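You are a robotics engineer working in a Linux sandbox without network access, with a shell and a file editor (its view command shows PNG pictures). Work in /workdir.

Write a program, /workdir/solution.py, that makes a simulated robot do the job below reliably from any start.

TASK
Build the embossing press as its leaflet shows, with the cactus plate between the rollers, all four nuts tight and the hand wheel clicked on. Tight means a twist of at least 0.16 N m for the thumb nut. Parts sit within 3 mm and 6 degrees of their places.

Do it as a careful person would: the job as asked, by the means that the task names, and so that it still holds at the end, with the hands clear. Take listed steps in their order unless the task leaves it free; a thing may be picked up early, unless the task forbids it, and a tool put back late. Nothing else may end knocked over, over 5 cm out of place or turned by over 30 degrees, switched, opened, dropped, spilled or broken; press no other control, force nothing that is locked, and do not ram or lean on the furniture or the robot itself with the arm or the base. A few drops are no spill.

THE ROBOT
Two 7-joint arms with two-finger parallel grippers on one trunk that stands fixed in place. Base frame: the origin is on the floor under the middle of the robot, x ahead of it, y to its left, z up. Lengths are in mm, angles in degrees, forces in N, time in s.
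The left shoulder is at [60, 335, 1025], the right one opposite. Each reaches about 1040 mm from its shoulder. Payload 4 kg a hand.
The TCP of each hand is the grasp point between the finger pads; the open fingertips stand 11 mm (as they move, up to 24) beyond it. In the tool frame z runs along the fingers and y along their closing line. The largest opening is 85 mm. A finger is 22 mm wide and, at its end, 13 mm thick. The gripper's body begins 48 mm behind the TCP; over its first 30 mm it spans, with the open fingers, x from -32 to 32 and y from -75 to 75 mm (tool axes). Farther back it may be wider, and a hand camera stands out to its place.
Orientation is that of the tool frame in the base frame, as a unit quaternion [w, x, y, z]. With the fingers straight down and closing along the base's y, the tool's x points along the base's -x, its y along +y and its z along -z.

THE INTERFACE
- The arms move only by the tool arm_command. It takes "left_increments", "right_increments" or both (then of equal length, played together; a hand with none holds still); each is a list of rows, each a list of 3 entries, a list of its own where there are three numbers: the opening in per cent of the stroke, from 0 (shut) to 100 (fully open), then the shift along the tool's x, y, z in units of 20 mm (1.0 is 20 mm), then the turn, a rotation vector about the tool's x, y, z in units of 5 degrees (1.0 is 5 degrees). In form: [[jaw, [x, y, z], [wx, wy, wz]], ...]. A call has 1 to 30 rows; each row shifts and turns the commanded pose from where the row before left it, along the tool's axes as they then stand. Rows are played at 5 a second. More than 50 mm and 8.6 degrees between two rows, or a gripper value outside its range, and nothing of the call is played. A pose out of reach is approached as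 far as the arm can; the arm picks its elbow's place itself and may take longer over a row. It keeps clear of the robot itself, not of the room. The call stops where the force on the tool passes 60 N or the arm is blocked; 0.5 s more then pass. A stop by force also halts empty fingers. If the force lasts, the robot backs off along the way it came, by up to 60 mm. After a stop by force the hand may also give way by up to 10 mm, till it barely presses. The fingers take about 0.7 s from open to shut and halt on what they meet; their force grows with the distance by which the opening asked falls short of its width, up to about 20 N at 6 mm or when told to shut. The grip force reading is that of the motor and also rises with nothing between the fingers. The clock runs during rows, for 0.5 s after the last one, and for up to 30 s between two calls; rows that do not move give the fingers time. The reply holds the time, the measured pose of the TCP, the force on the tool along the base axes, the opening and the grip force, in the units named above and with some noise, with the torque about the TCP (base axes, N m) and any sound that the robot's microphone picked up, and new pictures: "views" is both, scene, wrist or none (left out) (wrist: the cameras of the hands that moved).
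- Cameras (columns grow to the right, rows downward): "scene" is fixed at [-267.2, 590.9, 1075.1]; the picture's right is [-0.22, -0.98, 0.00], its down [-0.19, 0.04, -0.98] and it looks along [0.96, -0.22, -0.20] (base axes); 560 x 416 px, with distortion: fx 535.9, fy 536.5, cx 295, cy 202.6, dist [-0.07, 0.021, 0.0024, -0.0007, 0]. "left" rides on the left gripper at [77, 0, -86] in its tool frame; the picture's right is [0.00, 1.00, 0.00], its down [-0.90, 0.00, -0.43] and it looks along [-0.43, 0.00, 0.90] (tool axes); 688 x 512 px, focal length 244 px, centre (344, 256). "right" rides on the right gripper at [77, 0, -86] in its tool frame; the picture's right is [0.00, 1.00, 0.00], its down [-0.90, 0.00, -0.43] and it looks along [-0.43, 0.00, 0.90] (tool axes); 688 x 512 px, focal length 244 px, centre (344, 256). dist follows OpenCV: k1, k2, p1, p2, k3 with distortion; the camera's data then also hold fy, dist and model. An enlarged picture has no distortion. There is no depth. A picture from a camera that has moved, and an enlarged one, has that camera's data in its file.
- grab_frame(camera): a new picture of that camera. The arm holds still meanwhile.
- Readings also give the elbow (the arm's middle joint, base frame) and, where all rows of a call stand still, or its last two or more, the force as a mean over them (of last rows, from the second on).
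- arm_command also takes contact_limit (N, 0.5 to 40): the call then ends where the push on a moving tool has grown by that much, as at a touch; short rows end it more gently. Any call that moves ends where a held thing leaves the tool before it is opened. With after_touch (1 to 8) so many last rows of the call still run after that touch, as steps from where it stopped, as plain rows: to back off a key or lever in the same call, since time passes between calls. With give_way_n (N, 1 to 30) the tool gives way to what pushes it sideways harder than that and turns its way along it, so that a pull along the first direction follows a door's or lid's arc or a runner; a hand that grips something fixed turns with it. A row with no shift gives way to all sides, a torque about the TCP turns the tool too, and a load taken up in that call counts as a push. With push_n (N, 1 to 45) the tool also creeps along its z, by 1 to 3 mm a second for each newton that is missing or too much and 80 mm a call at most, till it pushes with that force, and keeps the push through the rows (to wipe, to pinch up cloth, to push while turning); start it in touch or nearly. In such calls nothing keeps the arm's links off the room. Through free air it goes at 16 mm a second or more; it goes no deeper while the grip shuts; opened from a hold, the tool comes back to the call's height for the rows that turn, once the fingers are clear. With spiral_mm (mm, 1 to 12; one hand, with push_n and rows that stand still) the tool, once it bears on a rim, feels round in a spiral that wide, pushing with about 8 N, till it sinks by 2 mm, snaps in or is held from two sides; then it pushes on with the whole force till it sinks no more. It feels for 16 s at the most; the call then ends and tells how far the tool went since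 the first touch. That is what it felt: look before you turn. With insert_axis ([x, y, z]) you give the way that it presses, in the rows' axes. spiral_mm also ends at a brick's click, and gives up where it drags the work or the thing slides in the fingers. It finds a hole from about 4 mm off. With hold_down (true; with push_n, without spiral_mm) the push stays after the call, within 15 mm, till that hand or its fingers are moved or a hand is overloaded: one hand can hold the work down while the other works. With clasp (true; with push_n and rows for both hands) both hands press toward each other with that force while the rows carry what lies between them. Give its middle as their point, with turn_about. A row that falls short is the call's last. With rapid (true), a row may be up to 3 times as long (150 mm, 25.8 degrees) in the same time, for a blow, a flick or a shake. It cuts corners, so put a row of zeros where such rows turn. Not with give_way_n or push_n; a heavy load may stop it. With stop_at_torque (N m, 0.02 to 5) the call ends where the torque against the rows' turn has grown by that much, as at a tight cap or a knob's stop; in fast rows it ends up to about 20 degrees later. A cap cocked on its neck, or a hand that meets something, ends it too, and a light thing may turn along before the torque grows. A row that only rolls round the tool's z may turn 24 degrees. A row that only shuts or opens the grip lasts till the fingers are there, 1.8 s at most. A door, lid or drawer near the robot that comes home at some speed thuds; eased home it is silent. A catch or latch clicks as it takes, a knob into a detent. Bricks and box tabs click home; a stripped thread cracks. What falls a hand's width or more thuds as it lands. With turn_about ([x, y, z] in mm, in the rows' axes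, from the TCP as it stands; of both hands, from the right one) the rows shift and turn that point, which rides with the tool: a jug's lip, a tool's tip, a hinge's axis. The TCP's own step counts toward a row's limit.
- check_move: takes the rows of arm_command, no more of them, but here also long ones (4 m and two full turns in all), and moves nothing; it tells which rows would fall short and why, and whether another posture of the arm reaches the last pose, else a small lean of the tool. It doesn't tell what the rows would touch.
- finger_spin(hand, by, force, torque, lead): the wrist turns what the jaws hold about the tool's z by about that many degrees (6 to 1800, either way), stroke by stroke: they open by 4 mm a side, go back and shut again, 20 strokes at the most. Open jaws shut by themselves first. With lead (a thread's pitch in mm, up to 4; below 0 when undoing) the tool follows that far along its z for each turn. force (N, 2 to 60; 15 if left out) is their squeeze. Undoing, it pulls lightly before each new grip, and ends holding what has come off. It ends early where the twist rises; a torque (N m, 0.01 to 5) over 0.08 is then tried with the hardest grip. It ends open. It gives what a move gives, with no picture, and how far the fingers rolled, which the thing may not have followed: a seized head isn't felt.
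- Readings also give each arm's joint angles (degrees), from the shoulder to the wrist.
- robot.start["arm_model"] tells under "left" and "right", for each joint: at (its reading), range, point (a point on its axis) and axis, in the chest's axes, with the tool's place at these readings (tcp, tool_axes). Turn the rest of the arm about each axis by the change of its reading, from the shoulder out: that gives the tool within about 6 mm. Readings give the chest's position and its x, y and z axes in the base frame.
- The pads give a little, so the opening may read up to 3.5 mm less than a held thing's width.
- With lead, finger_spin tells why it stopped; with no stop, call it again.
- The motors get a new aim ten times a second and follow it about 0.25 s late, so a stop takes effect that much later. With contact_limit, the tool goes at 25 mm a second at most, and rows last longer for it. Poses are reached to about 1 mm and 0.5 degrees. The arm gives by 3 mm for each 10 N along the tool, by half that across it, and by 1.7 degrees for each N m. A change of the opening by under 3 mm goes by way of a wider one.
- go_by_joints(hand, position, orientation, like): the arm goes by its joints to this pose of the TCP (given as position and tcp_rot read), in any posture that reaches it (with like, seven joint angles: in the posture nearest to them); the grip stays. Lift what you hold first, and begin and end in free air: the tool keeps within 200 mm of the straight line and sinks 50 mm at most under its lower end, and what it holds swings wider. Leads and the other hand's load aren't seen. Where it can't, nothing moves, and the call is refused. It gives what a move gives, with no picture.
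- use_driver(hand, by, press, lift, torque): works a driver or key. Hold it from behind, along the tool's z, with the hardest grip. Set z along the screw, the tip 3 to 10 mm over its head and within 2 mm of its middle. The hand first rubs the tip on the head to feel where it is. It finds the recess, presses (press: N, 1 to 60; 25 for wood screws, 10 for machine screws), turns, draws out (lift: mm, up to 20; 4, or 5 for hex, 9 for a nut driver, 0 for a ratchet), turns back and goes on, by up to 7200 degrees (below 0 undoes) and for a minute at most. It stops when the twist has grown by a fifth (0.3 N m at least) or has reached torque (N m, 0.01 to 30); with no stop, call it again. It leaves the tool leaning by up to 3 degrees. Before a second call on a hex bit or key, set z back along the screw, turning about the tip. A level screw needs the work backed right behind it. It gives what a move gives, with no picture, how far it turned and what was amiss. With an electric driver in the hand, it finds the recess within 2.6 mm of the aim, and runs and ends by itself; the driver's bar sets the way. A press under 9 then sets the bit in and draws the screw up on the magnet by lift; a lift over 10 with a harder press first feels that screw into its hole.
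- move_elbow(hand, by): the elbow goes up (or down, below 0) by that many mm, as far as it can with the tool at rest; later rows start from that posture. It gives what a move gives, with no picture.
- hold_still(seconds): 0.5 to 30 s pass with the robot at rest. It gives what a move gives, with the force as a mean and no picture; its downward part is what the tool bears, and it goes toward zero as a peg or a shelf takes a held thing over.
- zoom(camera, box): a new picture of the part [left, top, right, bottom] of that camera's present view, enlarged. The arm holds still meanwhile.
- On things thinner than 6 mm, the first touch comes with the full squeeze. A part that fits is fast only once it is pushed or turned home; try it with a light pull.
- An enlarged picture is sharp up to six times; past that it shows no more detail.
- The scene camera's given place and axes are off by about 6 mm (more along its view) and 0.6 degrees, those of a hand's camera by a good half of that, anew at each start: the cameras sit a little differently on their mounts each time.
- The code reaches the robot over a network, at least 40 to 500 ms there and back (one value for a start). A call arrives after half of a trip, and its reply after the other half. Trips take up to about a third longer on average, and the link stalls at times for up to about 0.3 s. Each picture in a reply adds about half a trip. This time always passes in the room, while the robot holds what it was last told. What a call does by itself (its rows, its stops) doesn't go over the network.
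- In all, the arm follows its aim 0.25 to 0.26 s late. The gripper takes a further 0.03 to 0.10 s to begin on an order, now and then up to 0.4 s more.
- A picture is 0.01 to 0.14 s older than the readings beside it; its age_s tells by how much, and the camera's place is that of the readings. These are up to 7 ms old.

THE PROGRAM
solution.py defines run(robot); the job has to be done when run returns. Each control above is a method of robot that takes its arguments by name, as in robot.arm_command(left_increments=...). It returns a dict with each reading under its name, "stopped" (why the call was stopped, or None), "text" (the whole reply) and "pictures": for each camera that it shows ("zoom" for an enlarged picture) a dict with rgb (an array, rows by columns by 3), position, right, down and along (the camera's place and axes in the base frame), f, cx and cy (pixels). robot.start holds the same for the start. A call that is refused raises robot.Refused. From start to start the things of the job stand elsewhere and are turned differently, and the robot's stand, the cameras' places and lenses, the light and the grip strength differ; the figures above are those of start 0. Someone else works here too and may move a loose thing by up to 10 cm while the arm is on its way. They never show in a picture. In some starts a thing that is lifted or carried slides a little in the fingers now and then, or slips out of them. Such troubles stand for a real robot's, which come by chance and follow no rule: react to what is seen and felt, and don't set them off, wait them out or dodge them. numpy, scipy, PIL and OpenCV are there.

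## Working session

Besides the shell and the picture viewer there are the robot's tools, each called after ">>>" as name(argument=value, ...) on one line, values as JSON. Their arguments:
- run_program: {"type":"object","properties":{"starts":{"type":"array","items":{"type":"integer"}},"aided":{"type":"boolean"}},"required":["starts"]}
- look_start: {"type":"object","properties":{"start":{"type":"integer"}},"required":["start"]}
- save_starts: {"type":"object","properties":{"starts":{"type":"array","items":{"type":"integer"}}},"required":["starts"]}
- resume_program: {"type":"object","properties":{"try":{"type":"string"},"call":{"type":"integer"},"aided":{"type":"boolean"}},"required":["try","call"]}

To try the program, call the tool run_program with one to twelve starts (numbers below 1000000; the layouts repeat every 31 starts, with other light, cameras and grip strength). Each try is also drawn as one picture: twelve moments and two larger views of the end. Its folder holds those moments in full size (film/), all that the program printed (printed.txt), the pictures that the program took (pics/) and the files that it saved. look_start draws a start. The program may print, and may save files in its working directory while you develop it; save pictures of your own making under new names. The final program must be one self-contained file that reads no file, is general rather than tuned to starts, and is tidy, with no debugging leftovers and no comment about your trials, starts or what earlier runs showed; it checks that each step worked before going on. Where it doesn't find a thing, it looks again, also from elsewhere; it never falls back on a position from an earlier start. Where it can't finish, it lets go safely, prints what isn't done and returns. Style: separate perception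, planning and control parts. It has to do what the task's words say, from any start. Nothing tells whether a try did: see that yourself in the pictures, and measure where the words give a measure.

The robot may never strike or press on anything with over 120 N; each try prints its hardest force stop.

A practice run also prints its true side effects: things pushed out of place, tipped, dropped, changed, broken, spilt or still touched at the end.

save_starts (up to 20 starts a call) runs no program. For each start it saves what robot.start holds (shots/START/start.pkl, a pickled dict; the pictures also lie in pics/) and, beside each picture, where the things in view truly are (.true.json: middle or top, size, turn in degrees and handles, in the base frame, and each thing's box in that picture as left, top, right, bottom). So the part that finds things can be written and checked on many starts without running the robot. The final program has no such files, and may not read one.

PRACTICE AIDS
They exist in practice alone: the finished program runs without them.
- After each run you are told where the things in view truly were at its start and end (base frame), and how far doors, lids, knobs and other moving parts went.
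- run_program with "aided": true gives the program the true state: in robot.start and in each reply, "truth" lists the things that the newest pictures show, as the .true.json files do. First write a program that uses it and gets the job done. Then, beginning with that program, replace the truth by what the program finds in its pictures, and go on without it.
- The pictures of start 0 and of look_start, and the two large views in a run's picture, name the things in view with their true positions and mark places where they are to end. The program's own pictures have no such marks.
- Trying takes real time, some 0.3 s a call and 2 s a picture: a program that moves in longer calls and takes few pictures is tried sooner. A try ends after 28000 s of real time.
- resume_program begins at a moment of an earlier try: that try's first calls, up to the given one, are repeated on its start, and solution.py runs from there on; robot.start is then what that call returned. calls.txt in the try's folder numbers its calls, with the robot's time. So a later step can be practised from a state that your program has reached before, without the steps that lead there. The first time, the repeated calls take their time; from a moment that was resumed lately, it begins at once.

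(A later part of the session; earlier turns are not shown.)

```bash
cd /workdir && cat src/10_models.py src/60_arm.py
```

```text
# ======================================================================================
# Models of the things
# ======================================================================================

# The frame is bolted to the bench, so the bench's edges are given in the press's axes. Walls stand
# at its right end and behind it.
BENCH_HEIGHT = 740.0
BENCH_FRONT, BENCH_BACK, BENCH_RIGHT = -135.0, 360.0, 396.0
PRESS_FLOORS = (10, 30, 48, 66, 84)
STUDS = [(x, y) for y in (40, -40) for x in (-29, 29)]


def frame_shape():
    shape = Shape(6.0).box((-100, 100), (-50.3, 50.3), (0, 10), "teal")
    for s in SIGNS:
        shape.box((100 * s, 120 * s), (-12, 12), (0, 4.5), "teal", edges=False)
        shape.box((36 * s, 80 * s), (-14, 14), (10, 43), "teal")
        for x in (44, 72):
            shape.cylinder((x * s, 0, 0), Z, 2.5, (43, 48.6), "steel", (False, False))
        for t in SIGNS:
            shape.box((10.4 * s, 42 * s), (34 * t, 46 * t), (10, 75), "teal")
            shape.cylinder((29 * s, 40 * t, 0), Z, 3, (75, 96), "steel", (False, False))
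    return shape


def block_shape():
    shape = Shape(2.5).box((-10, 10), (-6.4, 6.4), (-16, 5.5), "gold", edges=False)
    for s in SIGNS:
        shape.box((-14, 14), (6.4 * s, 9.5 * s), (-15, 5.5), "gold", edges=False)
        cheek = [(5.3, 5.5), (5.3, 13), (7.2, 16)]
        shape.piece([(x * s, y, z) for x, z in cheek + [(10, 16), (10, 5.5)] for y in (-9.5, 9.5)], "gold")
        for x, half, z in ((7.2, 9.5, 16), (5.3, 9.5, 13), (10, 6.4, 16), (10, 6.4, -14.7)):
            shape.line((x * s, -half, z), (x * s, half, z))
        shape.line((-5.3, 9.5 * s, 5.5), (5.3, 9.5 * s, 5.5))
        for t in SIGNS:
            shape.box((10 * s, 14 * s), (6.4 * t, 9.5 * t), (5.5, 16), "gold", edges=False)
            shape.line(*[(x * s, 9.5 * t, z) for x, z in cheek + [(14, 16), (14, -13)]])
            shape.line((14 * s, 9.5 * t, 16), (14 * s, 6.4 * t, 16), (14 * s, 6.4 * t, -13))
            shape.line((14 * s, 6.4 * t, 16), (10 * s, 6.4 * t, 16))
            shape.line((14 * s, 7.2 * t, -14.5), (14 * s, 8.7 * t, -14.5))
    return shape


def roller_shape(colour, front_end):
    shape = Shape().cylinder((0, 0, 0), Y, 13, (-28.5, 28.5), colour, (False, False))
    shape.ring(-30 * Y, Y, 11.5).ring(30 * Y, Y, 11.5)
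    shape.cylinder((0, 0, 0), Y, 5, (30, 53), "steel", (False, True))
    shape.cylinder((0, 0, 0), Y, 5, (max(front_end, -56), -30), "steel", (True, False))
    if front_end < -56:
        shape.cylinder((0, 0, 0), Y, 4, (front_end + 1.5, -56), "steel", (False, False))
        shape.ring(front_end * Y, Y, 2.6)
    return shape


def slab_shape(size, colour, holes=(), radius=0.0):
    shape = Shape().box(*[(-s / 2, s / 2) for s in size], colour)
    for x, s in itertools.product(holes, SIGNS):
        shape.ring(np.array([x, 0, s * size[2] / 2]), Z, radius)
    return shape


def nut_shape():
    shape = Shape(2.0).cylinder((0, 0, 0), Z, 12.2, (-2.2, 6.2), "black")
    shape.cylinder((0, 0, 0), Z, 11.2, (6.2, 7), "black", (False, True))
    shape.cylinder((0, 0, 0), Z, 8.1, (-7, -2.2), "black", (True, False))
    return shape.ring(7 * Z, Z, 3.4).ring(-7 * Z, Z, 3.4)


def wheel_shape():
    shape = Shape().cylinder((0, 0, 0), Y, 27.5, (-5.3, 5.3), "red", (False, False))
    shape.cylinder((0, 0, 0), Y, 25.8, (-7.1, 7.1), "red").barrels.pop()
    shape.cylinder((0, 0, 0), Y, 10, (7.1, 14.75), "red", (False, True))
    return shape.ring(14.75 * Y, Y, 4.5)


def board_shape():
    """The neighbouring kit's board, with room for the cacti and blossoms that stand on it."""
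    shape = Shape(8.0).box((-60, 60), (-85, 85), (-10, 10), "wood")
    for spans in (((-56, 56), (-76, -9), (10, 29)), ((-46, 46), (12, 91), (10, 72)), ((-46, 8), (18, 83), (72, 90)),
                  ((35, 45), (15, 87), (72, 97)), ((35, 45), (34, 70), (97, 114))):
        shape.box(*spans, None, edges=False)
    return shape


def leaflet_shape():
    shape = Shape(10.0).line((-210, 46, 80), (-210, 0, 0), (210, 0, 0), (210, 46, 80))
    return shape.piece([(x, y, z) for x in (-210, 210) for y, z in ((-2, 0), (151, 265), (200, 0))], "white")


@dataclass(frozen=True)
class Pinch:
    """A pair of faces that the pads can bear on: their normal, the width between them and their extent.

    The grip may be moved along the faces to each of the offsets. The bite is how far the fingertips
    reach past the point that they aim at.
    """
    axis: int
    width: float
    spans: tuple
    offsets: tuple = ((0, 0, 0),)
    least_bite: float = -8.0


@dataclass(eq=False)
class Kind:
    """A kind of thing, modelled as it sits in the press.

    girth: the least width of a patch of its colour that is worth a closer look.
    rests: the ways it can lie, the usual one first, as its upward axis and its middle's height.
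    flips: the axes about which a half turn leaves it the same; round_axis: any turn does.
    near_flip: an axis about which a half turn leaves it only nearly the same.
    """
    name: str
    shape: Shape
    colour: str
    girth: float
    rests: list
    count: int = 1
    pinches: tuple = ()
    flips: tuple = ()
    round_axis: np.ndarray = None
    near_flip: np.ndarray = None
    headings: tuple = (-180, 180)

    def radius(self):
        shown = [corners for corners, colour in zip(self.shape.pieces, self.shape.colours) if colour]
        return float(np.linalg.norm(np.vstack(shown), axis=1).max())

    def symmetries(self):
        flips = [np.eye(4)] + [turn(axis, 180) for axis in self.flips]
        if self.round_axis is None:
            return np.array(flips)
        return np.array([flip @ turn(self.round_axis, a) for flip in flips for a in range(0, 360, 15)])

    def lowest(self, place):
        """How far the thing's lowest point is above the bench."""
        return float(apply(place, self.shape.corners)[:, 2].min())

    def nearest(self, place, other):
        """The pose that puts the thing at the same place and is turned least from another pose."""
        same = min(place @ self.symmetries, key=lambda turned: difference(turned, other)[1])
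        if self.round_axis is None:
            return same
        tilt = swing(other[:3, :3] @ self.round_axis, same[:3, :3] @ self.round_axis)
        return pose(same[:3, 3], rotation(tilt) @ other[:3, :3])

    def squared(self, place):
        """The same place, with a round thing's x axis turned level."""
        if self.round_axis is None or abs(place[2, :3] @ self.round_axis) > 0.999:
            return place
        level_x = unit(np.cross(place[:3, :3] @ self.round_axis, Z)) @ place[:3, :3]
        return place @ turn(self.round_axis, arctan(level_x @ np.cross(self.round_axis, X), level_x @ X))


FRAME = frame_shape()
UNKNOWN_LEFT = Shape(15.0).box((-600, -340), (-100, 110), (0, 135), None, edges=False)
UNKNOWN_BACK_LEFT = Shape(15.0).box((-900, -400), (130, BENCH_BACK), (0, 265), None, edges=False)
UNKNOWN_BACK = Shape(15.0).box((-400, BENCH_RIGHT), (130, BENCH_BACK), (0, 265), None, edges=False)


def spread(axis, *distances):
    return tuple(tuple(d * axis) for d in sorted({sign * d for d in distances for sign in SIGNS}))


ROLLER_PINCH = Pinch(0, 26, ((0, 0), (-28, 28), (-4, 4)), spread(Y, 0, 8, 16), 4)
BLOCK = Kind("bearing block", block_shape(), "gold", 10, [(Z, 16), (Y, 9.5), (X, 14), (-Z, 16)], 4,
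             (Pinch(1, 19, ((-14, 14), (0, 0), (-15, 16))), Pinch(0, 28, ((0, 0), (-9.5, 9.5), (-15, 16)))), (Z,),
             near_flip=X)
STEEL_ROLLER = Kind("steel roller", roller_shape("steel", -72), "steel", 15, [(Z, 21), (Z, 13)], 1,
                    (ROLLER_PINCH,), round_axis=Y, near_flip=Z)
BLACK_ROLLER = Kind("black roller", roller_shape("black", -53), "black", 17, [(Z, 21), (Z, 13)], 1,
                    (ROLLER_PINCH,), (Z,), Y)
FEED_TABLE = Kind("feed table", slab_shape((80, 54, 6), "slate", (-14, 14), 3.5), "slate", 17, [(Z, 3)], 2,
                  (Pinch(1, 54, ((-40, 40), (0, 0), (-3, 3)), spread(X, 0, 7, 14, 24)),
                   Pinch(0, 80, ((0, 0), (-27, 27), (-3, 3)), spread(Y, 0, 8, 16))), (X, Y, Z))
PLATE = Kind("cactus plate", slab_shape((170, 52, 6), "cream"), "cream", 24, [(Z, 19), (Z, 3)], 1,
             (Pinch(1, 52, ((-85, 85), (0, 0), (-3, 3)), spread(X, 0, 20, 40, 58, 66)),))
CAP_BAR = Kind("cap bar", slab_shape((84, 16, 10), "gold", (-29, 29), 3.6), "gold", 7, [(Z, 5), (Y, 8)], 2,
               (Pinch(1, 16, ((-42, 42), (0, 0), (-5, 5)), spread(X, 0, 10, 20, 28)),
                Pinch(2, 10, ((-42, 42), (-8, 8), (0, 0)), spread(X, 0, 20))), (X, Y, Z))
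NUT = Kind("thumb nut", nut_shape(), "black", 9, [(Z, 7), (X, 12.2), (-Z, 7)], 4,
           (Pinch(0, 24, ((0, 0), (-4, 4), (-2, 6)), spread(Y, 0, 4, 8)),), round_axis=Z, near_flip=X)
WHEEL = Kind("hand wheel", wheel_shape(), "red", 9, [(Z, 31), (Z, 27.5), (Y, 7.1), (-Y, 14.75)], 1,
             (Pinch(0, 55, ((0, 0), (-6, 6), (-7, 7)), spread(Y, 0, 5, 9), 4),), round_axis=Y, near_flip=Z)
PARTS = [PLATE, WHEEL, BLACK_ROLLER, FEED_TABLE, CAP_BAR, BLOCK, NUT, STEEL_ROLLER]
LEAFLET = Kind("leaflet", leaflet_shape(), "white", 0, [(Z, 0)], 2)
BOARD = Kind("garden board", board_shape(), "wood", 45, [(Z, 10)], headings=(-9, 10))


@dataclass(eq=False)
class Step:
    """A step of the leaflet. The part comes in straight, first meets the press at the entry and is last
    looked at from the standoff; both are distances from its seat."""
    name: str
    kind: Kind
    seat: np.ndarray
    entry: float
    standoff: float
    way_in: tuple = (0, 0, -1)

    @property
    def way(self):
        return np.array(self.way_in, float)


SIDES = (("back", 40), ("front", -40))
STEPS = [*[Step(f"lower {side} block", BLOCK, shift(0, y, 26), 65, 74) for side, y in SIDES],
         Step("steel roller", STEEL_ROLLER, shift(0, 0, 36.5), 10.5, 52),
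         *[Step(f"upper {side} block", BLOCK, shift(0, y, 58), 33, 42) for side, y in SIDES],
         *[Step(f"{side} feed table", FEED_TABLE, shift(x, 0, 46), 5.6, 15) for side, x in (("right", 58), ("left", -58))],
         Step("cactus plate", PLATE, shift(0, 0, 52.5), 2, 32),
         Step("black roller", BLACK_ROLLER, shift(0, 0, 68.5), 10.5, 20),
         *[Step(f"{side} cap bar", CAP_BAR, shift(0, y, 80), 21, 28) for side, y in SIDES],
         *[Step(f"thumb nut {k + 1}", NUT, shift(x, y, 92), 11, 19) for k, (x, y) in enumerate(STUDS)],
         Step("hand wheel", WHEEL, shift(0, -70.75, 36.5), 16, 24, (0, 1, 0))]


# The hand, in the tool's axes.

CAMERA = pose((77, 0, -86), np.array([[0, 1, 0], [-0.9022, 0, -0.4313], [-0.4313, 0, 0.9022]]).T)
FULL_GAP = 85.4


def fingertip(gap):
    """How far beyond the grasp point the fingertips stand at this opening."""
    return np.sqrt(57.15 ** 2 - (gap / 2 - 4.9) ** 2) - 32.0


@functools.cache
def hand_boxes(gap):
    """The fingers, the gripper and the arm's last links as boxes: pairs of a pose and half sizes."""
    def box(xs, ys, zs):
        spans = np.array([xs, ys, zs], float)
        return pose(spans.mean(1)), abs(spans[:, 1] - spans[:, 0]) / 2

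    def link(start, end, half_x, half_thickness):
        start, end = np.array([0, *start], float), np.array([0, *end], float)
        along = unit(end - start)
        return (pose((start + end) / 2, np.array([X, np.cross(along, X), along]).T),
                np.array([half_x, half_thickness, length(end - start) / 2]))

    tip, half = fingertip(gap), gap / 2
    boxes = []
    for s in SIGNS:
        boxes += [box((-11, 11), (half * s, (half + 8) * s), (tip - 38, tip)),
                  box((-11, 11), ((half + 6) * s, (half + 13.5) * s), (tip - 45, tip - 4)),
                  box((-14, 14), ((half + 4) * s, (half + 32) * s), (tip - 60, tip - 40)),
                  link(((half + 8) * s, tip - 43), (12.7 * s, -83), 19.5, 6),
                  box((-14, 14), (min(half + 20, 58) * s, 76 * s), (-97, -34))]
    return boxes + [box((-32, 32), (-40, 40), (-90, -47)),
                    box((-41, 41), (-41, 41), (-128, -76)),
                    box((-56, -38), (-16, 16), (-114, -75)),
                    box((38, 102), (-18, 18), (-128, -75)),
                    box((-48, 90), (-48, 48), (-250, -128))]


@functools.cache
def hand_shape(gap):
    """What the hand's own camera sees of the gripper."""
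    shape = Shape().box((-21, 21), (-30, 30), (-88, -45), "hand", edges=False)
    for place, half in hand_boxes(gap)[:10]:
        shape.piece(apply(place, list(itertools.product(*zip(-half, half)))), "hand")
    return shape



# ======================================================================================
# Control: one arm
# ======================================================================================

SHOULDERS = {"left": (60, 335, 1025), "right": (60, -335, 1025)}
JOINT_SIGNS = {"left": np.array([-1, 1, 1, 1, 1, 1, 1]), "right": np.array([1, 1, -1, 1, -1, 1, -1])}


class Trouble(Exception):
    """A step didn't go as planned."""


def camera_pose(picture):
    axes = np.array([picture[name] for name in ("right", "down", "along")]).T
    return pose(picture["position"], Rotation.from_matrix(axes).as_matrix())


class Arm:
    """Moves one arm, keeps track of where its tool is, and takes its pictures.

    base is the robot's pose, aim where the tool was told to be, and measured where it reads to be.
    While the hand is in among things, way_out is the pose to which it can go straight back. beside
    holds points on the rest of the robot, misses the poses at which a grip failed, and sounds what
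    has been heard.
    """

    def __init__(self, robot, side):
        self.robot, self.side = robot, side
        self.outward = np.sign(SHOULDERS[side][1])
        self.base = shift(z=-BENCH_HEIGHT)
        self.opening, self.load, self.way_out = FULL_GAP, None, None
        self.calibrated = self.parked = False
        self.beside, self.misses, self.sounds = None, [], ""
        self.read(robot.start)
        self.aim = self.measured
        self.mount = inverse(self.measured) @ self.base @ camera_pose(robot.start["pictures"][side])
        self.tint = np.zeros(2)

    @property
    def shoulder(self):
        return self.base @ pose(SHOULDERS[self.side])

    @property
    def boxes(self):
        return hand_boxes(round(self.gap)) + ([held_box(self.load.kind, self.load.hold)] if self.load else [])

    @property
    def holding(self):
        return self.load is not None and -4.5 < self.gap - self.load.width < 2.5

    def distance(self, point):
        """How far a point is from the shoulder, seen from above."""
        return length(self.shoulder[:2, 3] - point[:2])

    def rebase(self, press):
        """Goes over to the axes of the press, which has been found at this pose."""
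        self.base, self.aim, self.measured = (inverse(press) @ matrix for matrix in (self.base, self.aim, self.measured))

    def read(self, reply):
        w, x, y, z = reply[self.side + "_tcp_rot"]
        self.measured = self.base @ pose(reply[self.side + "_position"], Rotation.from_quat([x, y, z, w]).as_matrix())
        self.gap = reply[self.side + "_finger_gap"]
        self.force = self.base[:3, :3] @ reply[self.side + "_force"]
        self.joints = JOINT_SIGNS[self.side] * reply[self.side + "_joint angles"]
        self.text = reply["text"]
        self.stopped = reply["stopped"] or ""
        self.sounds += str(reply.get("heard", ""))

    def arrive(self, reply, goal):
        """Takes in the reply to a move; tells whether the goal was reached without a stop."""
        self.read(reply)
        self.parked = False
        reached = not self.stopped and not any(words in self.text for words in ("out of reach", "measured one"))
        self.aim = goal if reached and difference(goal, self.measured)[0] < 6 else self.measured
        return reached

    def play(self, poses, **options):
        """Runs straight from pose to pose; tells whether the last one was reached without a stop."""
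        steps = [inverse(a) @ b for a, b in itertools.pairwise([self.aim, *poses])]
        rows = [[100 * self.opening / FULL_GAP, (step[:3, 3] / 20).tolist(), (rotation_vector(step) / 5).tolist()]
                for step in steps]
        for first in range(0, len(rows), 30):
            reply = self.robot.arm_command(**{self.side + "_increments": rows[first:first + 30]}, **options)
            if not self.arrive(reply, poses[first:first + 30][-1]):
                return False
        return True

    def move(self, goal, stride=15.0, **options):
        return self.play(interpolate(self.aim, goal, stride), **options)

    def feel_in(self, direction, spiral):
        """Bears on along a direction, feeling round for the way in."""
        self.play([self.aim] * 3, push_n=10, insert_axis=(direction @ self.aim[:3, :3]).tolist(), spiral_mm=spiral)
        self.aim = self.measured

    def spin(self, **options):
        """Turns what is between the fingers, stroke by stroke; gives how far they rolled."""
        reply = self.robot.finger_spin(hand=self.side, **options)
        self.read(reply)
        self.aim, self.opening = self.measured, self.gap
        return abs(reply.get("fingers rolled", 0))

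    def set_fingers(self, opening):
        self.opening = float(np.clip(opening, 0, FULL_GAP))
        self.play([self.aim] * 2)

    def shut_at_depth(self, width):
        """Shuts the fingers to a width step by step, drawing the hand back so that their tips keep their depth."""
        for gap in np.linspace(self.opening, width, int((self.opening - width) / 7) + 2)[1:]:
            drawn_back = self.aim @ shift(z=fingertip(self.opening) - fingertip(gap))
            self.opening = float(gap)
            self.play([drawn_back] * 2)

    def go_by_joints(self, goal, halvings=3):
        """Swings the joints evenly to a pose, ending with the elbow up; tells whether the robot would.

        A swing that it refuses as a whole is tried in two halves.
        """
        target, joints = inverse(self.base) @ goal, Posture(self.shoulder, goal).joints
        x, y, z, w = Rotation.from_matrix(target[:3, :3]).as_quat().tolist()
        try:
            reply = self.robot.go_by_joints(hand=self.side, position=target[:3, 3].tolist(), orientation=[w, x, y, z],
                                            like=(JOINT_SIGNS[self.side] * joints).tolist())
        except self.robot.Refused:
            note("refused", halvings, show(goal))
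            halfway = links(self.shoulder, (self.joints + joints) / 2)[2]
            return halvings > 0 and all(self.go_by_joints(stop, halvings - 1) for stop in (halfway, goal))
        if not self.arrive(reply, goal):
            raise Trouble(f"the {self.side} arm was stopped on its way")
        return True

    def travel(self, goal, obstacles):
        """Goes to a pose by a clear way; tells whether there was one."""
        stops = Routes(self, goal, obstacles).first()
        note("route", *[show(stop) for stop in stops or ()])
        return bool(stops) and all(self.go_by_joints(stop) for stop in stops)

    def view(self, picture):
        return View(picture, between(self.aim, self.measured, 0.25) @ self.mount, self.mount, self.gap, self.tint)

    def zoom(self, points):
        """An enlarged picture that takes in the points, as far as the camera sees them."""
        lens = self.robot.start["pictures"][self.side]
        size = np.array(lens["rgb"].shape[1::-1])
        local = apply(inverse(self.aim @ self.mount), points)
        pixels = np.clip(local[:, :2] / np.maximum(local[:, 2:], 1) * lens["f"] + size / 2, 0, size)
        low, high = pixels.min(0), pixels.max(0)
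        half = size * np.clip(((high - low) / size).max(), 1 / 6, 1) / 2
        centre = np.clip((low + high) / 2, half, size - half)
        box = [int(round(value)) for value in (*(centre - half), *(centre + half))]
        return self.view(self.robot.zoom(camera=self.side, box=box)["pictures"]["zoom"])
```

```bash
cd /workdir && cat dev/stress.py dev/log.py dev/lib.py dev/ov.py dev/s.py dev/why.py dev/dropstat.py; ls runs | tail -40
```

```text
import zlib as _zl
class _S: rng=None; budget=0; p=0.35; bars=True
_carry=Handler.carry
def _dev_carry(self,arm,goal):
    if arm.load and _S.budget>0 and _S.rng.random()<_S.p:
        stops=Routes(arm,goal,self.lookout.obstacles()).first()
        if stops:
            way=[arm.aim,*stops]; L=np.array([difference(a,b)[0]+difference(a,b)[1] for a,b in itertools.pairwise(way)])
            k=_S.rng.choice(len(L),p=L/L.sum()); _S.budget-=1
            for stop in stops[:k]: arm.go_by_joints(stop)
            j0,j1=arm.joints.copy(),Posture(arm.shoulder,stops[k]).joints
            e0=arm.aim[:3,3]-links(arm.shoulder,j0)[2][:3,3]
            at=lambda s: moved(links(arm.shoulder,j0+s*(j1-j0))[2],e0*(1-s))
            d=min(0.2,22/max(1,difference(way[k],way[k+1])[0]),6/max(1,difference(way[k],way[k+1])[1])); s=_S.rng.uniform(0,1-4*d)
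            if s*L[k]>8: arm.go_by_joints(at(s))
            poses=[at(s+i*d) for i in range(1,5)]; w=arm.load.width
            steps=[inverse(a)@b for a,b in itertools.pairwise([arm.aim,*poses])]
            rows=[[o,(t[:3,3]/20).tolist(),(rotation_vector(t)/5).tolist()] for t,o in zip(steps,[0,0]+[min(100,100*(w+12)/FULL_GAP)]*2)]
            try: arm.arrive(arm.robot.arm_command(**{arm.side+'_increments':rows}),poses[-1])
            except arm.robot.Refused as e: note('DEV refused',e); return _carry(self,arm,goal)
            note('DEVDROP',arm.load.kind.name,show(poses[2]@arm.load.hold)); arm.set_fingers(0)
            raise Trouble('dev drop: left the hand')
    return _carry(self,arm,goal)
Handler.carry=_dev_carry
def _bars(b):
    tips=0
    for trial in range(7):
        try:
            for arm in b.arms: b.free_hand(arm)
            bar=b.planner.choose(CAP_BAR); point=bar.position.copy(); bar=b.lookout.inspect(bar)
            if bar is None: b.lookout.hunt(CAP_BAR,point); continue
            note('BAR',show(bar.place),bar.is_on_edge)
            if bar.is_on_edge: tips+=1; b.draw_out(bar); continue
            if tips or trial>4 or b.planner.hindrance(bar): return
            tr=b.planner.staging(bar,next(b.planner.takes(bar)))
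            if not tr: return
            arm=tr.arm; opts=[]
            for yaw,roll in itertools.product(range(0,360,30),(66,-66)):
                place=pose(tr.place[:3,3],rotation(yaw*Z))@turn(X,roll)@(np.eye(4) if (tr.leave.tool@tr.hold)[2,2]>0 else turn(X,180)); tool=place@inverse(tr.hold)
                tool=moved(tool,(3-height_over_bench(tool,hand_boxes(30)))*Z); P=Posture(arm.shoulder,tool)
                if P.spare>4 and arm_room(arm,P.joints)>15 and min(b.lookout.obstacles().clearance(t,hand_boxes(85),10) for t in(tool,tool@shift(z=-42)))>6: opts.append((-P.spare,yaw,roll,tool))
            if not opts: return
            tool=min(opts,key=lambda o:o[:3])[3]
            b.handler.take(bar,tr); b.handler.carry(arm,tool); note('BARDROP',show(tool@tr.hold))
            arm.load.opening=30; arm.load=None; arm.set_fingers(30); arm.move(arm.aim@shift(z=-42),20); arm.set_fingers(85.4)
            b.scene.things.append(Thing(CAP_BAR,pose([*(tool@tr.hold)[:2,3],5],rotation(heading((tool@tr.hold)[:3,0])*Z)),1.0,1.0))
        except Trouble as t: print('dev',t)
def run(robot):
    _S.rng=np.random.default_rng(_zl.crc32(robot.start['pictures']['scene']['rgb'].tobytes()))
    b=Builder(robot); b.lookout.find_press(); b.lookout.survey()
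    if _S.bars: _bars(b)
    _S.budget=9
    b.work()
    if not b.open_steps(): b.centre_plate()
    b.stand_down(); b.report()


import pickle as _pk, time as _tm, traceback as _tb, builtins as _bi, sys as _sys
class _Log:
    def __init__(s,robot):
        s._r=robot; s.start=robot.start; s.Refused=robot.Refused; s._n=0
        _pk.dump(('start',{},robot.start),open('call000.pkl','wb'))
    def __getattr__(s,name):
        def f(**kw):
            if _tm.process_time()>1500: raise TimeoutError('dev cpu limit')
            t=_tm.time(); d=getattr(s._r,name)(**kw); s._n+=1
            k={a:(b if 'increments' not in a else len(b)) for a,b in kw.items()}
            side=kw.get('hand') or next((a.split('_')[0] for a in kw if 'increments' in a),None)
            extra=[l for l in d['text'].split('\n') if not l.startswith(('left_','right_','t:','chest','joints allow')) and 'joints allow' not in l]
            rd=f"{d[side+'_position']} F{d[side+'_force']} T{d[side+'_torque']} gap {d[side+'_finger_gap']} j7 {d[side+'_joint angles'][6]} j6 {d[side+'_joint angles'][5]}" if side and side+'_position' in d else ''
            if name=='zoom': extra=[]; k={}
            if name=='go_by_joints': k={'hand':side}
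            note(f'#{s._n} {name} {k} t={d.get("t")} r{_tm.time()-t:.1f} c{_tm.process_time():.0f} {rd} {" | ".join(extra)}')
            q=dict(d)
            if name=='zoom': q['pictures']={}
            if q.get('pictures'): q['pictures']={c:dict(p,rgb=cv2.imencode('.jpg',p['rgb'],[1,98,cv2.IMWRITE_JPEG_SAMPLING_FACTOR,0x111111])[1]) for c,p in q['pictures'].items()}
            _pk.dump((name,kw,q),open(f'call{s._n:03d}.pkl','wb'))
            return d
        return f
_f=None
def note(*a):
    global _f
    if _f is None: _f=open('log.txt','w')
    with np.printoptions(precision=2,suppress=True,linewidth=200): _bi.print(*a,file=_f,flush=True)
def show(T): return "["+" ".join(f"{x:.1f}" for x in np.r_[T[:3,3],Rotation.from_matrix(T[:3,:3]).as_euler('ZYX',degrees=True)])+"]"
_zoom=Arm.zoom; _scenes=[]; _init=Scene.__init__
def _i(s): _init(s); _scenes.append(s)
Scene.__init__=_i
_vi=View.__init__
def _v(s,picture,*a): _vi(s,picture,*a); s._p=picture
View.__init__=_v
def _z(s,points):
    v=_zoom(s,points); p=dict(v._p,tint=v.tint,rgb=cv2.imencode('.jpg',v._p['rgb'],[1,98,cv2.IMWRITE_JPEG_SAMPLING_FACTOR,0x111111])[1])
    _pk.dump((p,v.pose,v.mount,v.gap,[(t.kind.name,t.place) for t in _scenes[-1].everything()]),open(f'view{s.robot._n:03d}.pkl','wb')); return v
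Arm.zoom=_z
_run=run
def run(robot):
    t=_tm.time()
    import signal
    def _late(*a): raise TimeoutError('dev limit')
    try: signal.signal(signal.SIGALRM,_late); signal.alarm(5400)
    except Exception as e: note('no alarm',e)
    try: _run(_Log(robot))
    except Exception:
        note(_tb.format_exc()); _bi.print(_tb.format_exc()[-150:])
    note('real',_tm.time()-t,'cpu',_tm.process_time())
def print(*a):
    note('PRINT',*a)
    if str(a[0]).startswith(('The press','Fitted')): _bi.print(*a)

def _state(b):
    sc=b.scene; T=lambda ts:[(t.kind.name,t.place,t.score,t.pixel,t.failures) for t in ts]
    return dict(things=T(sc.things),seated=[s.name for s in sc.seated],bare=sc.bare,wood=sc.wood,start=b.lookout.robot.start,
        arms=[{k:v for k,v in vars(a).items() if k not in('robot','load')} for a in b.arms],loads=[a.load and (a.load.kind.name,a.load.hold,a.load.width,a.load.opening) for a in b.arms])
def dump(b):
    n=b.lookout.robot._n; st=_state(b); st['start']={k:v for k,v in st['start'].items() if k!='truth'}
    st['start']['pictures']={c:dict(p,rgb=np.zeros(p['rgb'].shape[:2]+(0,),np.uint8)) for c,p in st['start']['pictures'].items()}
    _pk.dump(st,open(f'state{n:03d}.pkl','wb')); return n
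def restore(robot,st):
    robot.start=st['start']; b=Builder(robot); K={k.name:k for k in PARTS+[LEAFLET,BOARD]}
    b.arms.sort(key=lambda a:a.side!=st['arms'][0]['side'])
    for a,d in zip(b.arms,st['arms']): vars(a).update(d)
    sc=b.scene; sc.things=[Thing(K[n],*x) for n,*x in st['things']]; sc.bare,sc.wood=st['bare'],st['wood']
    sc.seated={s:Thing(s.kind,s.seat) for k,s in enumerate(STEPS) if s.name in st['seated'] or k<len(st['seated']) and not isinstance(st['seated'][0],str)} if 'loads' in st else {s:Thing(s.kind,s.seat) for s in STEPS[:len(st['seated'])]}
    for a,l in zip(b.arms,st.get('loads',())): a.load=l and Load(K[l[0]],*l[1:])
    return b
_restore=restore
def restore(robot,st):
    b=_restore(robot,st)
    for arm,other in itertools.permutations(b.arms): arm.beside=rest_of_robot(other); arm.sounds=''; arm.misses=getattr(arm,'misses',[])
    return b
import glob,sys,pickle,json,os,time
_src=''.join(open(f).read() for f in sorted(glob.glob('/workdir/src/*.py')))
open('/tmp/_sol.py','w').write(_src)
exec(compile(_src,'/tmp/_sol.py','exec'))
sys.path.insert(0,'/workdir/dev')
from zs import sheet
np.set_printoptions(precision=2,suppress=True,linewidth=170)
def qpose(d,s):
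    q=d[s+'_tcp_rot']; return pose(d[s+'_position'],Rotation.from_quat([*q[1:],q[0]]).as_matrix())
def given(p): return pose(p['position'],Rotation.from_matrix(np.array([p[k] for k in ('right','down','along')]).T).as_matrix())
def bright(rgb):
    im=rgb.astype(np.float32); return np.ascontiguousarray((255*np.clip(im/np.percentile(im,99.5),0,1)**.8).astype(np.uint8))
def draw(view,items,im=None,hand=False,col=(255,0,255),r=12):
    im=bright(view.rgb) if im is None else im
    for shape,place in items:
        P,_=shape.edges(apply(inverse(place),view.eye))
        for u in view.project(apply(place,P)):
            if abs(u).max()<3000: cv2.circle(im,tuple(np.round(u*16).astype(int).tolist()),r,col,-1,cv2.LINE_AA,4)
    if hand:
        c,_=cv2.findContours((view.clear<.5).astype(np.uint8),cv2.RETR_LIST,cv2.CHAIN_APPROX_NONE); cv2.drawContours(im,c,-1,(0,255,0),1)
    return im
def show(T): return np.r_[T[:3,3],Rotation.from_matrix(T[:3,:3]).as_euler('ZYX',degrees=True)].round(2)
def truth(s):
    th={}
    for c in ['scene','left','right']:
        for t in json.load(open(f'/workdir/shots/{s%31}/pics/000_{c}.true.json'))['things']:
            th[(t['name'],tuple(t.get('centre',t.get('top',[]))))]=t
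    return th
def note(*a): pass
def rdir(run): return sorted(glob.glob(f'/workdir/runs/{run}' if '_' in str(run) else f'/workdir/runs/*_start{run}'))[-1]
def calls(run):
    out={}
    for f in sorted(glob.glob(rdir(run)+'/call*.pkl')):
        n,kw,d=pickle.load(open(f,'rb'))
        for p in (d.get('pictures') or {}).values():
            if p['rgb'].ndim<3: p['rgb']=cv2.imdecode(p['rgb'],1)
        out[int(f.split('call')[-1][:-4])]=(n,kw,d)
    return out
def old_views(run,F,mounts={}):
    out={}
    for i,(n,kw,d) in calls(run).items():
        if 'left_position' in d: last=d
        if n in('zoom','grab_frame') and kw['camera']!='scene':
            s=kw['camera']; p=list(d['pictures'].values())[0]; m=mounts.get(s,np.eye(4)); out[i]=View(p,inverse(F)@given(p)@m,CAMERA@m,last[s+'_finger_gap'])
    return out
def views(run):
    out={}
    for f in sorted(glob.glob(rdir(run)+'/view*.pkl')):
        p,cam,mount,gap,items=pickle.load(open(f,'rb')); p['rgb']=cv2.imdecode(p['rgb'],1); v=View(p,cam,mount,gap,p.get('tint',np.zeros(2)))
        K={k.name:k for k in PARTS+[LEAFLET,BOARD]}; v.items=[(K[n],P) for n,P in items]; out[int(f.split('view')[-1][:-4])]=v
    return out
exec('def _state('+open('/workdir/dev/log.py').read().split('def _state(')[1])
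class Dummy: _n=0
def state(run,n=None):
    fs=sorted(glob.glob(rdir(run)+'/state*.pkl'),key=lambda f:int(f.split('state')[-1][:-4])); f=fs[-1] if n is None else [f for f in fs if int(f.split('state')[-1][:-4])<=n][-1]
    return restore(Dummy(),pickle.load(open(f,'rb')))
def crop(v,p,r,n=360,items=(),gam=.6):
    p=np.array(p,float); c=v.project(p[None])[0]; s=n/2/(r/v.pixel_size(p))
    M=np.array([[s,0,n/2-s*c[0]],[0,s,n/2-s*c[1]]]); im=(255*np.clip(v.rgb/np.percentile(v.rgb,92),0,1)**gam).astype(np.uint8)
    im=cv2.warpAffine(im,M,(n,n),flags=cv2.INTER_CUBIC)
    for shape,place in items:
        P,_=shape.edges(apply(inverse(place),v.eye))
        for u in v.project(apply(place,P))@M[:,:2].T+M[:,2]:
            if abs(u).max()<3000: cv2.circle(im,tuple(np.round(u*16).astype(int).tolist()),20,(255,0,255),-1,cv2.LINE_AA,4)
    return im
def grid(ims,cols=4):
    n=max(im.shape[0] for _,im in ims); m=max(im.shape[1] for _,im in ims); out=np.zeros((-(-len(ims)//cols)*n,min(cols,len(ims))*m,3),np.uint8)
    for k,(t,im) in enumerate(ims):
        im=im.copy(); cv2.putText(im,str(t),(3,14),0,.5,(255,255,0),1); out[k//cols*n:,k%cols*m:][:im.shape[0],:im.shape[1]]=im
    cv2.imwrite('/workdir/view/a.png',out[...,::-1])
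def sees(v,p,m=20):
    p=np.array(p,float); c=v.project(p[None])[0]; return v.pixel_size(p)>0 and (c>m).all() and (c<v.size-m).all() and v.sample(v.clear,p[None])[0]>.9
def base_of(run,V=None,C=None,side=None):
    V=V or views(run); C=C or calls(run); out=[]
    for i in sorted(V)[-8:]:
        s=C[i][1]['camera']; d=next(C[j][2] for j in range(i,0,-1) if 'left_position' in C[j][2]); out.append(V[i].pose@inverse(V[i].mount)@inverse(qpose(d,s)))
    return pose(np.mean([o[:3,3] for o in out],0),Rotation.from_matrix([o[:3,:3] for o in out]).mean().as_matrix())
import sys,re,glob,itertools
for d in sorted(glob.glob(f'/workdir/runs/{sys.argv[1]}*')):
    L=open(d+'/log.txt').read().split('\n'); n=0; out=[]; wait=False
    for l in L:
        m=re.match(r'#(\d+)',l)
        if m: n=m[1]
        f=lambda s:re.sub(r'-?\d+\.\d+',lambda m:f'{round(float(m[0]))}',s)
        if l.startswith('DEVDROP') or 'left the tool' in l: out.append(f"{n} "+(f(l) if l[0]=='D' else 'SLIP')); wait=True
        elif l.startswith('inspected') and wait: out[-1]+=' -> '+f(l[10:].split(']')[0])+']'; wait=False
        elif l.startswith(('BAR ','DRAG','dragged','DOUBT')) and (not l.startswith('BAR') or 'True' in l or 'dragged' in ''.join(out[-1:])): out.append(f'{n} '+f(l))
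        elif l.startswith('PRINT') and not re.search('Not done|dev drop|stopped on its',l): out.append(l[6:])
        elif l.startswith(('real','Timeout')): out.append(f(l))
    print('==',d[-12:]); 
    for k,g in itertools.groupby(out):
        c=len(list(g)); print('  ',k[:150],f'x{c}' if c>1 else '')
import sys,glob,re
run=sys.argv[1]; d=sorted(glob.glob(f'/workdir/runs/{run}' if '_' in run else f'/workdir/runs/*_start{run}'))[-1]
L=open(d+'/log.txt').read().split('\n'); pat=sys.argv[2] if len(sys.argv)>2 else None; lim=int(sys.argv[3]) if len(sys.argv)>3 else 60
on=pat is None; n=0; out=[]
for l in L:
    m=re.match(r'#(\d+) (\w+)',l)
    if m:
        n=int(m[1]); x=re.search(r' j6 [-\d.]+ (.+)$',l)
        if not x: continue
        t=x[1].replace('; the commanded pose is now the measured one','')
        t=re.sub(r'( \| )?stops so far.*?\d N','',t).strip()
        if not t or 'changed by as much as was asked' in t and 'heard' not in t: continue
        if re.fullmatch(r'stopped: contact.*|.*touch.*',t) and 'heard' not in t and 'left the' not in t and m[2]=='arm_command' and len(t)<120: continue
        l=f'{m[2]} {t}'
    if l.startswith('STEP') and pat: on=bool(re.search(pat,l))
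    if not on or l.startswith(('   seed','   new','   review','route','press','Trace','  ')) and not l.startswith('   slid') or not l: continue
    l=re.sub(r'-?\d+\.\d{3,}',lambda m:f'{float(m[0]):.2f}',l).replace('-0.0 ','0 ').replace('.0 ',' ').replace('.0]',']')
    out.append(f'{n} {l}'[:230])
print('\n'.join(out[:lim]))
import sys; sys.path.insert(0,'/workdir/dev')
from lib import *
import collections
def why(b,th,n=3,width=None):
    sc=b.scene; ob=b.planner.obstacles([th]); lift=lift_for(th,Obstacles(sc.solid_clouds([th]))); print(th.kind.name,show(th.place),'lift',lift)
    named=[('frame',FRAME.cloud),('wood',np.vstack([sc.cells[sc.wood]+h*Z for h in (3,11)]))]+[(t.kind.name,t.cloud) for t in sc.everything() if t is not th]
    for a in b.arms:
        t=time.time(); s=Stances(a,th.kind,th.place,ob,lift); u=s.usable(True); ok=np.isfinite(s.least)
        print(' ',a.side,{float(w):(int((ok&(s.grips.widths==w)).sum()),int((u&(s.grips.widths==w)).sum())) for w in set(s.grips.widths)},round(time.time()-t,1))
        for w in set(s.grips.widths):
            for g in np.argsort(s.least+s.grips.costs+1e9*(s.grips.widths!=w))[:n]:
                if ok[g] and s.grips.widths[g]==w:
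                    tool=s.places[s.costs[g].argmin()]@s.grips.tools[g]; o=min(w+9,FULL_GAP)
                    c={k:round(c,1) for k,pts in named+[('wall',np.zeros((0,3)))] if (c:=Obstacles([pts]).clearance(tool,hand_boxes(o),3))<1}
                    print('   ',w,show(tool).round(),round(s.least[g]+s.grips.costs[g]),round(s.room(Stance(tool,o,0),w,5),1),'wall' if 'wall' in c else c)
def pick(b,x,y): return min(b.scene.things,key=lambda t:length(t.position[:2]-(x,y)))
if __name__=='__main__':
    for a in sys.argv[1:]:
        r,x,y=a.split(','); b=state(r); why(b,pick(b,float(x),float(y)),2)
import sys,re,glob
for d in sorted(glob.glob(f'/workdir/runs/{sys.argv[1]}_*')):
    try: L=open(d+'/log.txt').read().split('\n')
    except: continue
    ok='The press is built' in '\n'.join(L[-8:]); ntake=sum(l.startswith(('TRANSFER','STAGING')) for l in L); out=[]
    for i,l in enumerate(L):
        if l.startswith('STEP'): step=l[5:].rsplit(' ',1)[0]
        if l.startswith('route'): route=l
        if l.startswith(('TRANSFER','STAGING')): start=i
        if l.startswith('PRINT') and re.search("left the hand|come up|stopped on its",l):
            k=next((k for k in L[start:i] if 'left the tool' in k),None) or next(k for k in L[i::-1] if k.startswith('#') and 'gap' in k)
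            m=re.match(r'(#\d+ \w+) .*?t=(\S+).*?(\[[-\d].*?\]) F',k); z=float(m[3].strip('[]').split(',')[2])-740
            nxt=next((k for k in L[i:] if k.startswith('inspected')),'none')
            out.append(f"   {step:18s} {m[1].split()[1][:5]} z{z:4.0f} thud{k.count('thud')} -> {nxt[10:].split(']')[0]}]")
    if out: print(d[-12:],'OK' if ok else 'FAIL',ntake); print('\n'.join(out))
023_start125
023_start126
023_start127
024_start124
024_start128
024_start129
024_start130
024_start131
024_start132
024_start141
024_start144
024_start152
024_start153
024_start154
024_start158
025_start132
026_start133
026_start134
026_start135
026_start136
026_start137
026_start138
026_start139
026_start140
026_start142
026_start163
026_start172
026_start184
027_start143
027_start145
027_start146
027_start147
027_start148
027_start149
027_start150
027_start151
027_start155
027_start156
027_start157
027_start159
```

```bash
cd /workdir && export OMP_NUM_THREADS=1 OPENBLAS_NUM_THREADS=1 && python3 dev/dropstat.py '02[1-6]' | cut -c1-150
```

```text
021_start100 FAIL 6
   lower back block   go_by z 154 thud1 -> [141.8 -68.2 16.1 -67.0 0.1 0.1]
   steel roller       arm_c z  72 thud0 -> [-175.4 -12.0 21.0 -2.6 -30.0 0.2]
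   upper back block   go_by z 272 thud1 -> ]
/021_start93 OK 20
   back cap bar       arm_c z  60 thud0 -> [-265.7 29.6 5.0 -160.7 0.1 -0.2]
/021_start95 FAIL 37
   right feed table   arm_c z  52 thud0 -> [209.6 -59.9 2.8 -60.2 -0.0 0.2]
   thumb nut 4        arm_c z  59 thud0 -> [-111.1 -89.1 6.7 -179.8 -0.0 0.0]
   hand wheel         go_by z  98 thud0 -> [230.8 -73.1 7.3 -0.9 -0.0 90.0]
   hand wheel         arm_c z  54 thud0 -> [150.5 -72.9 7.6 -180.0 0.1 89.9]
   hand wheel         arm_c z  53 thud0 -> [150.1 -73.8 7.3 -179.9 0.1 90.0]
   hand wheel         go_by z  52 thud0 -> [157.5 -70.6 7.3 -180.0 0.0 90.1]
   hand wheel         arm_c z  52 thud0 -> ]
/021_start96 OK 21
   back cap bar       go_by z 144 thud0 -> [-270.9 -19.6 11.8 -75.9 -0.3 0.7]
/021_start97 FAIL 24
   cactus plate       go_by z 154 thud0 -> [8.3 113.6 19.0 176.5 -0.1 -0.1]
   thumb nut 2        arm_c z  60 thud0 -> [-358.9 129.5 6.9 180.0 0.0 0.0]
/021_start99 OK 23
   front cap bar      go_by z  52 thud0 -> [309.2 56.3 5.0 -92.6 -0.1 0.1]
   front cap bar      go_by z  57 thud0 -> [310.1 51.4 5.1 -93.4 0.1 0.2]
023_start115 OK 22
   upper back block   arm_c z  66 thud0 -> [163.5 24.2 15.9 -49.6 0.1 -0.1]
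   right feed table   arm_c z  58 thud0 -> [-127.7 -15.0 7.7 -91.1 0.4 11.1]
023_start116 OK 27
   cactus plate       go_by z 153 thud0 -> [-53.9 110.6 14.1 -162.9 -5.2 10.3]
   thumb nut 2        arm_c z  60 thud0 -> [-274.4 254.9 7.0 -179.9 0.1 -0.0]
   thumb nut 2        go_by z 147 thud0 -> [-261.7 -112.1 6.5 -177.0 0.1 179.9]
   thumb nut 3        go_by z  59 thud0 -> [-262.8 305.9 6.9 -179.8 0.0 0.1]
023_start117 OK 27
   steel roller       go_by z 157 thud0 -> [17.0 116.4 12.9 90.1 30.0 0.0]
   front cap bar      arm_c z  58 thud0 -> [252.5 -47.8 5.0 -110.4 -0.2 0.1]
023_start119 OK 25
   left feed table    arm_c z  33 thud0 -> [333.6 146.8 2.9 -111.5 0.1 0.0]
023_start123 FAIL 27
   lower front block  go_by z  41 thud0 -> [161.4 -80.7 9.5 0.2 -0.1 90.0]
   lower front block  go_by z  83 thud0 -> [114.3 -57.6 18.6 -12.0 -65.0 0.5]
   cactus plate       arm_c z  69 thud0 -> [-86.3 95.6 18.9 175.8 -0.0 0.2]
   front cap bar      go_by z 190 thud0 -> [-335.7 216.7 5.1 -126.7 0.1 -0.2]
023_start127 FAIL 27
   upper front block  go_by z 198 thud0 -> [338.1 122.6 16.1 -158.4 -0.0 -0.1]
   upper front block  go_by z 199 thud0 -> [322.9 113.5 16.0 -158.0 0.0 0.0]
   thumb nut 3        arm_c z 124 thud0 -> [-28.4 -40.2 92.1 -179.7 0.2 -0.2]
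   thumb nut 3        arm_c z 138 thud0 -> [-28.7 -39.5 91.6 180.0 0.0 0.3]
   thumb nut 3        arm_c z 137 thud0 -> [-28.0 -40.2 92.4 -179.9 -0.7 0.8]
   thumb nut 3        arm_c z 139 thud0 -> [-28.1 -39.7 91.6 178.8 0.3 0.0]
   thumb nut 3        arm_c z 136 thud0 -> [-28.9 -40.2 92.5 180.0 1.3 0.3]
   thumb nut 3        arm_c z 137 thud0 -> [-28.6 -39.6 91.5 -179.8 0.0 0.5]
   thumb nut 3        arm_c z 135 thud0 -> [-28.9 -40.1 92.6 -58.7 0.3 0.5]
   thumb nut 3        arm_c z 137 thud0 -> ]
024_start131 OK 26
   thumb nut 2        go_by z 144 thud0 -> [-113.4 -90.4 6.8 -178.8 0.0 -0.0]
   thumb nut 3        go_by z 134 thud0 -> [-74.2 -93.1 6.3 -179.0 -0.1 180.0]
024_start132 FAIL 5
   steel roller       go_by z 142 thud0 -> [-113.3 -43.4 13.0 -3.5 0.0 -0.1]
   steel roller       arm_c z  39 thud0 -> ]
024_start154 OK 25
   black roller       go_by z  70 thud0 -> [-264.1 -49.8 20.8 -3.6 -0.0 -0.0]
   thumb nut 2        go_by z  58 thud0 -> [-147.7 -34.2 6.8 180.0 0.1 -0.0]
024_start158 OK 23
   right feed table   go_by z 133 thud0 -> [-35.4 -5.5 51.9 -173.0 0.7 -0.5]
   right feed table   go_by z 132 thud0 -> [119.8 24.7 13.5 -69.2 -0.1 0.1]
025_start132 FAIL 6
   upper front block  go_by z 211 thud0 -> [295.1 231.8 16.0 -121.9 0.1 -0.1]
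026_start134 OK 18
   thumb nut 1        arm_c z 127 thud0 -> [-29.4 39.0 91.2 180.0 0.5 -0.1]
026_start136 OK 27
   upper front block  go_by z 134 thud0 -> [204.6 -67.7 9.6 -57.6 -0.1 90.0]
   upper front block  arm_c z  64 thud0 -> [222.0 -70.0 16.0 -66.1 0.2 -0.1]
   thumb nut 3        arm_c z  60 thud0 -> [-241.6 192.6 7.0 -179.5 0.0 0.1]
   thumb nut 3        arm_c z  60 thud0 -> [141.8 -83.3 7.0 179.6 0.0 0.1]
026_start138 OK 24
   upper front block  arm_c z  66 thud0 -> [131.7 -84.0 16.2 -61.1 -0.2 -0.1]
   left feed table    arm_c z  61 thud0 -> [-330.9 259.4 14.6 -85.4 -0.5 1.0]
   cactus plate       arm_c z  68 thud0 -> [-21.3 109.6 19.1 -4.6 -0.2 0.2]
   thumb nut 1        arm_c z  59 thud0 -> [-295.4 76.7 7.0 -178.7 0.0 0.1]
   thumb nut 4        arm_c z  59 thud0 -> [-260.6 213.5 7.1 -179.8 0.1 0.1]
026_start139 OK 22
   lower front block  arm_c z  74 thud0 -> [248.4 -3.3 14.1 1.2 -89.7 -166.2]
   steel roller       arm_c z  70 thud0 -> [-191.6 -46.7 20.9 5.2 -0.0 0.0]
   upper back block   go_by z  82 thud0 -> [290.5 -50.0 16.0 -23.5 -0.0 -0.1]
026_start140 OK 21
   left feed table    arm_c z  54 thud0 -> [336.6 19.0 3.2 -11.2 -0.1 -0.1]
   cactus plate       go_by z 153 thud0 -> [-0.7 114.0 18.9 0.8 0.1 0.2]
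   thumb nut 3        go_by z 144 thud1 -> [-312.0 106.0 7.0 179.6 0.0 179.9]
026_start142 OK 21
   right feed table   go_by z  90 thud0 -> [137.6 63.2 12.6 -67.1 12.0 0.4]
   right feed table   go_by z  82 thud0 -> [115.9 38.8 11.4 -156.0 -8.5 -4.1]
026_start163 FAIL 12
   back cap bar       go_by z  57 thud0 -> [231.8 -48.6 8.0 -28.6 0.0 90.0]
026_start172 OK 25
   steel roller       go_by z 152 thud0 -> [-128.5 -14.6 13.2 17.2 0.0 0.1]
   steel roller       arm_c z  64 thud0 -> [212.2 -64.7 13.2 2.2 15.0 0.1]
026_start184 FAIL 9
   lower back block   go_by z 158 thud1 -> [-1.3 -79.3 16.0 -179.9 0.1 -0.0]
   steel roller       arm_c z  72 thud0 -> [-192.8 -5.5 20.9 13.1 0.0 0.1]
   upper front block  go_by z 150 thud3 -> ]
```

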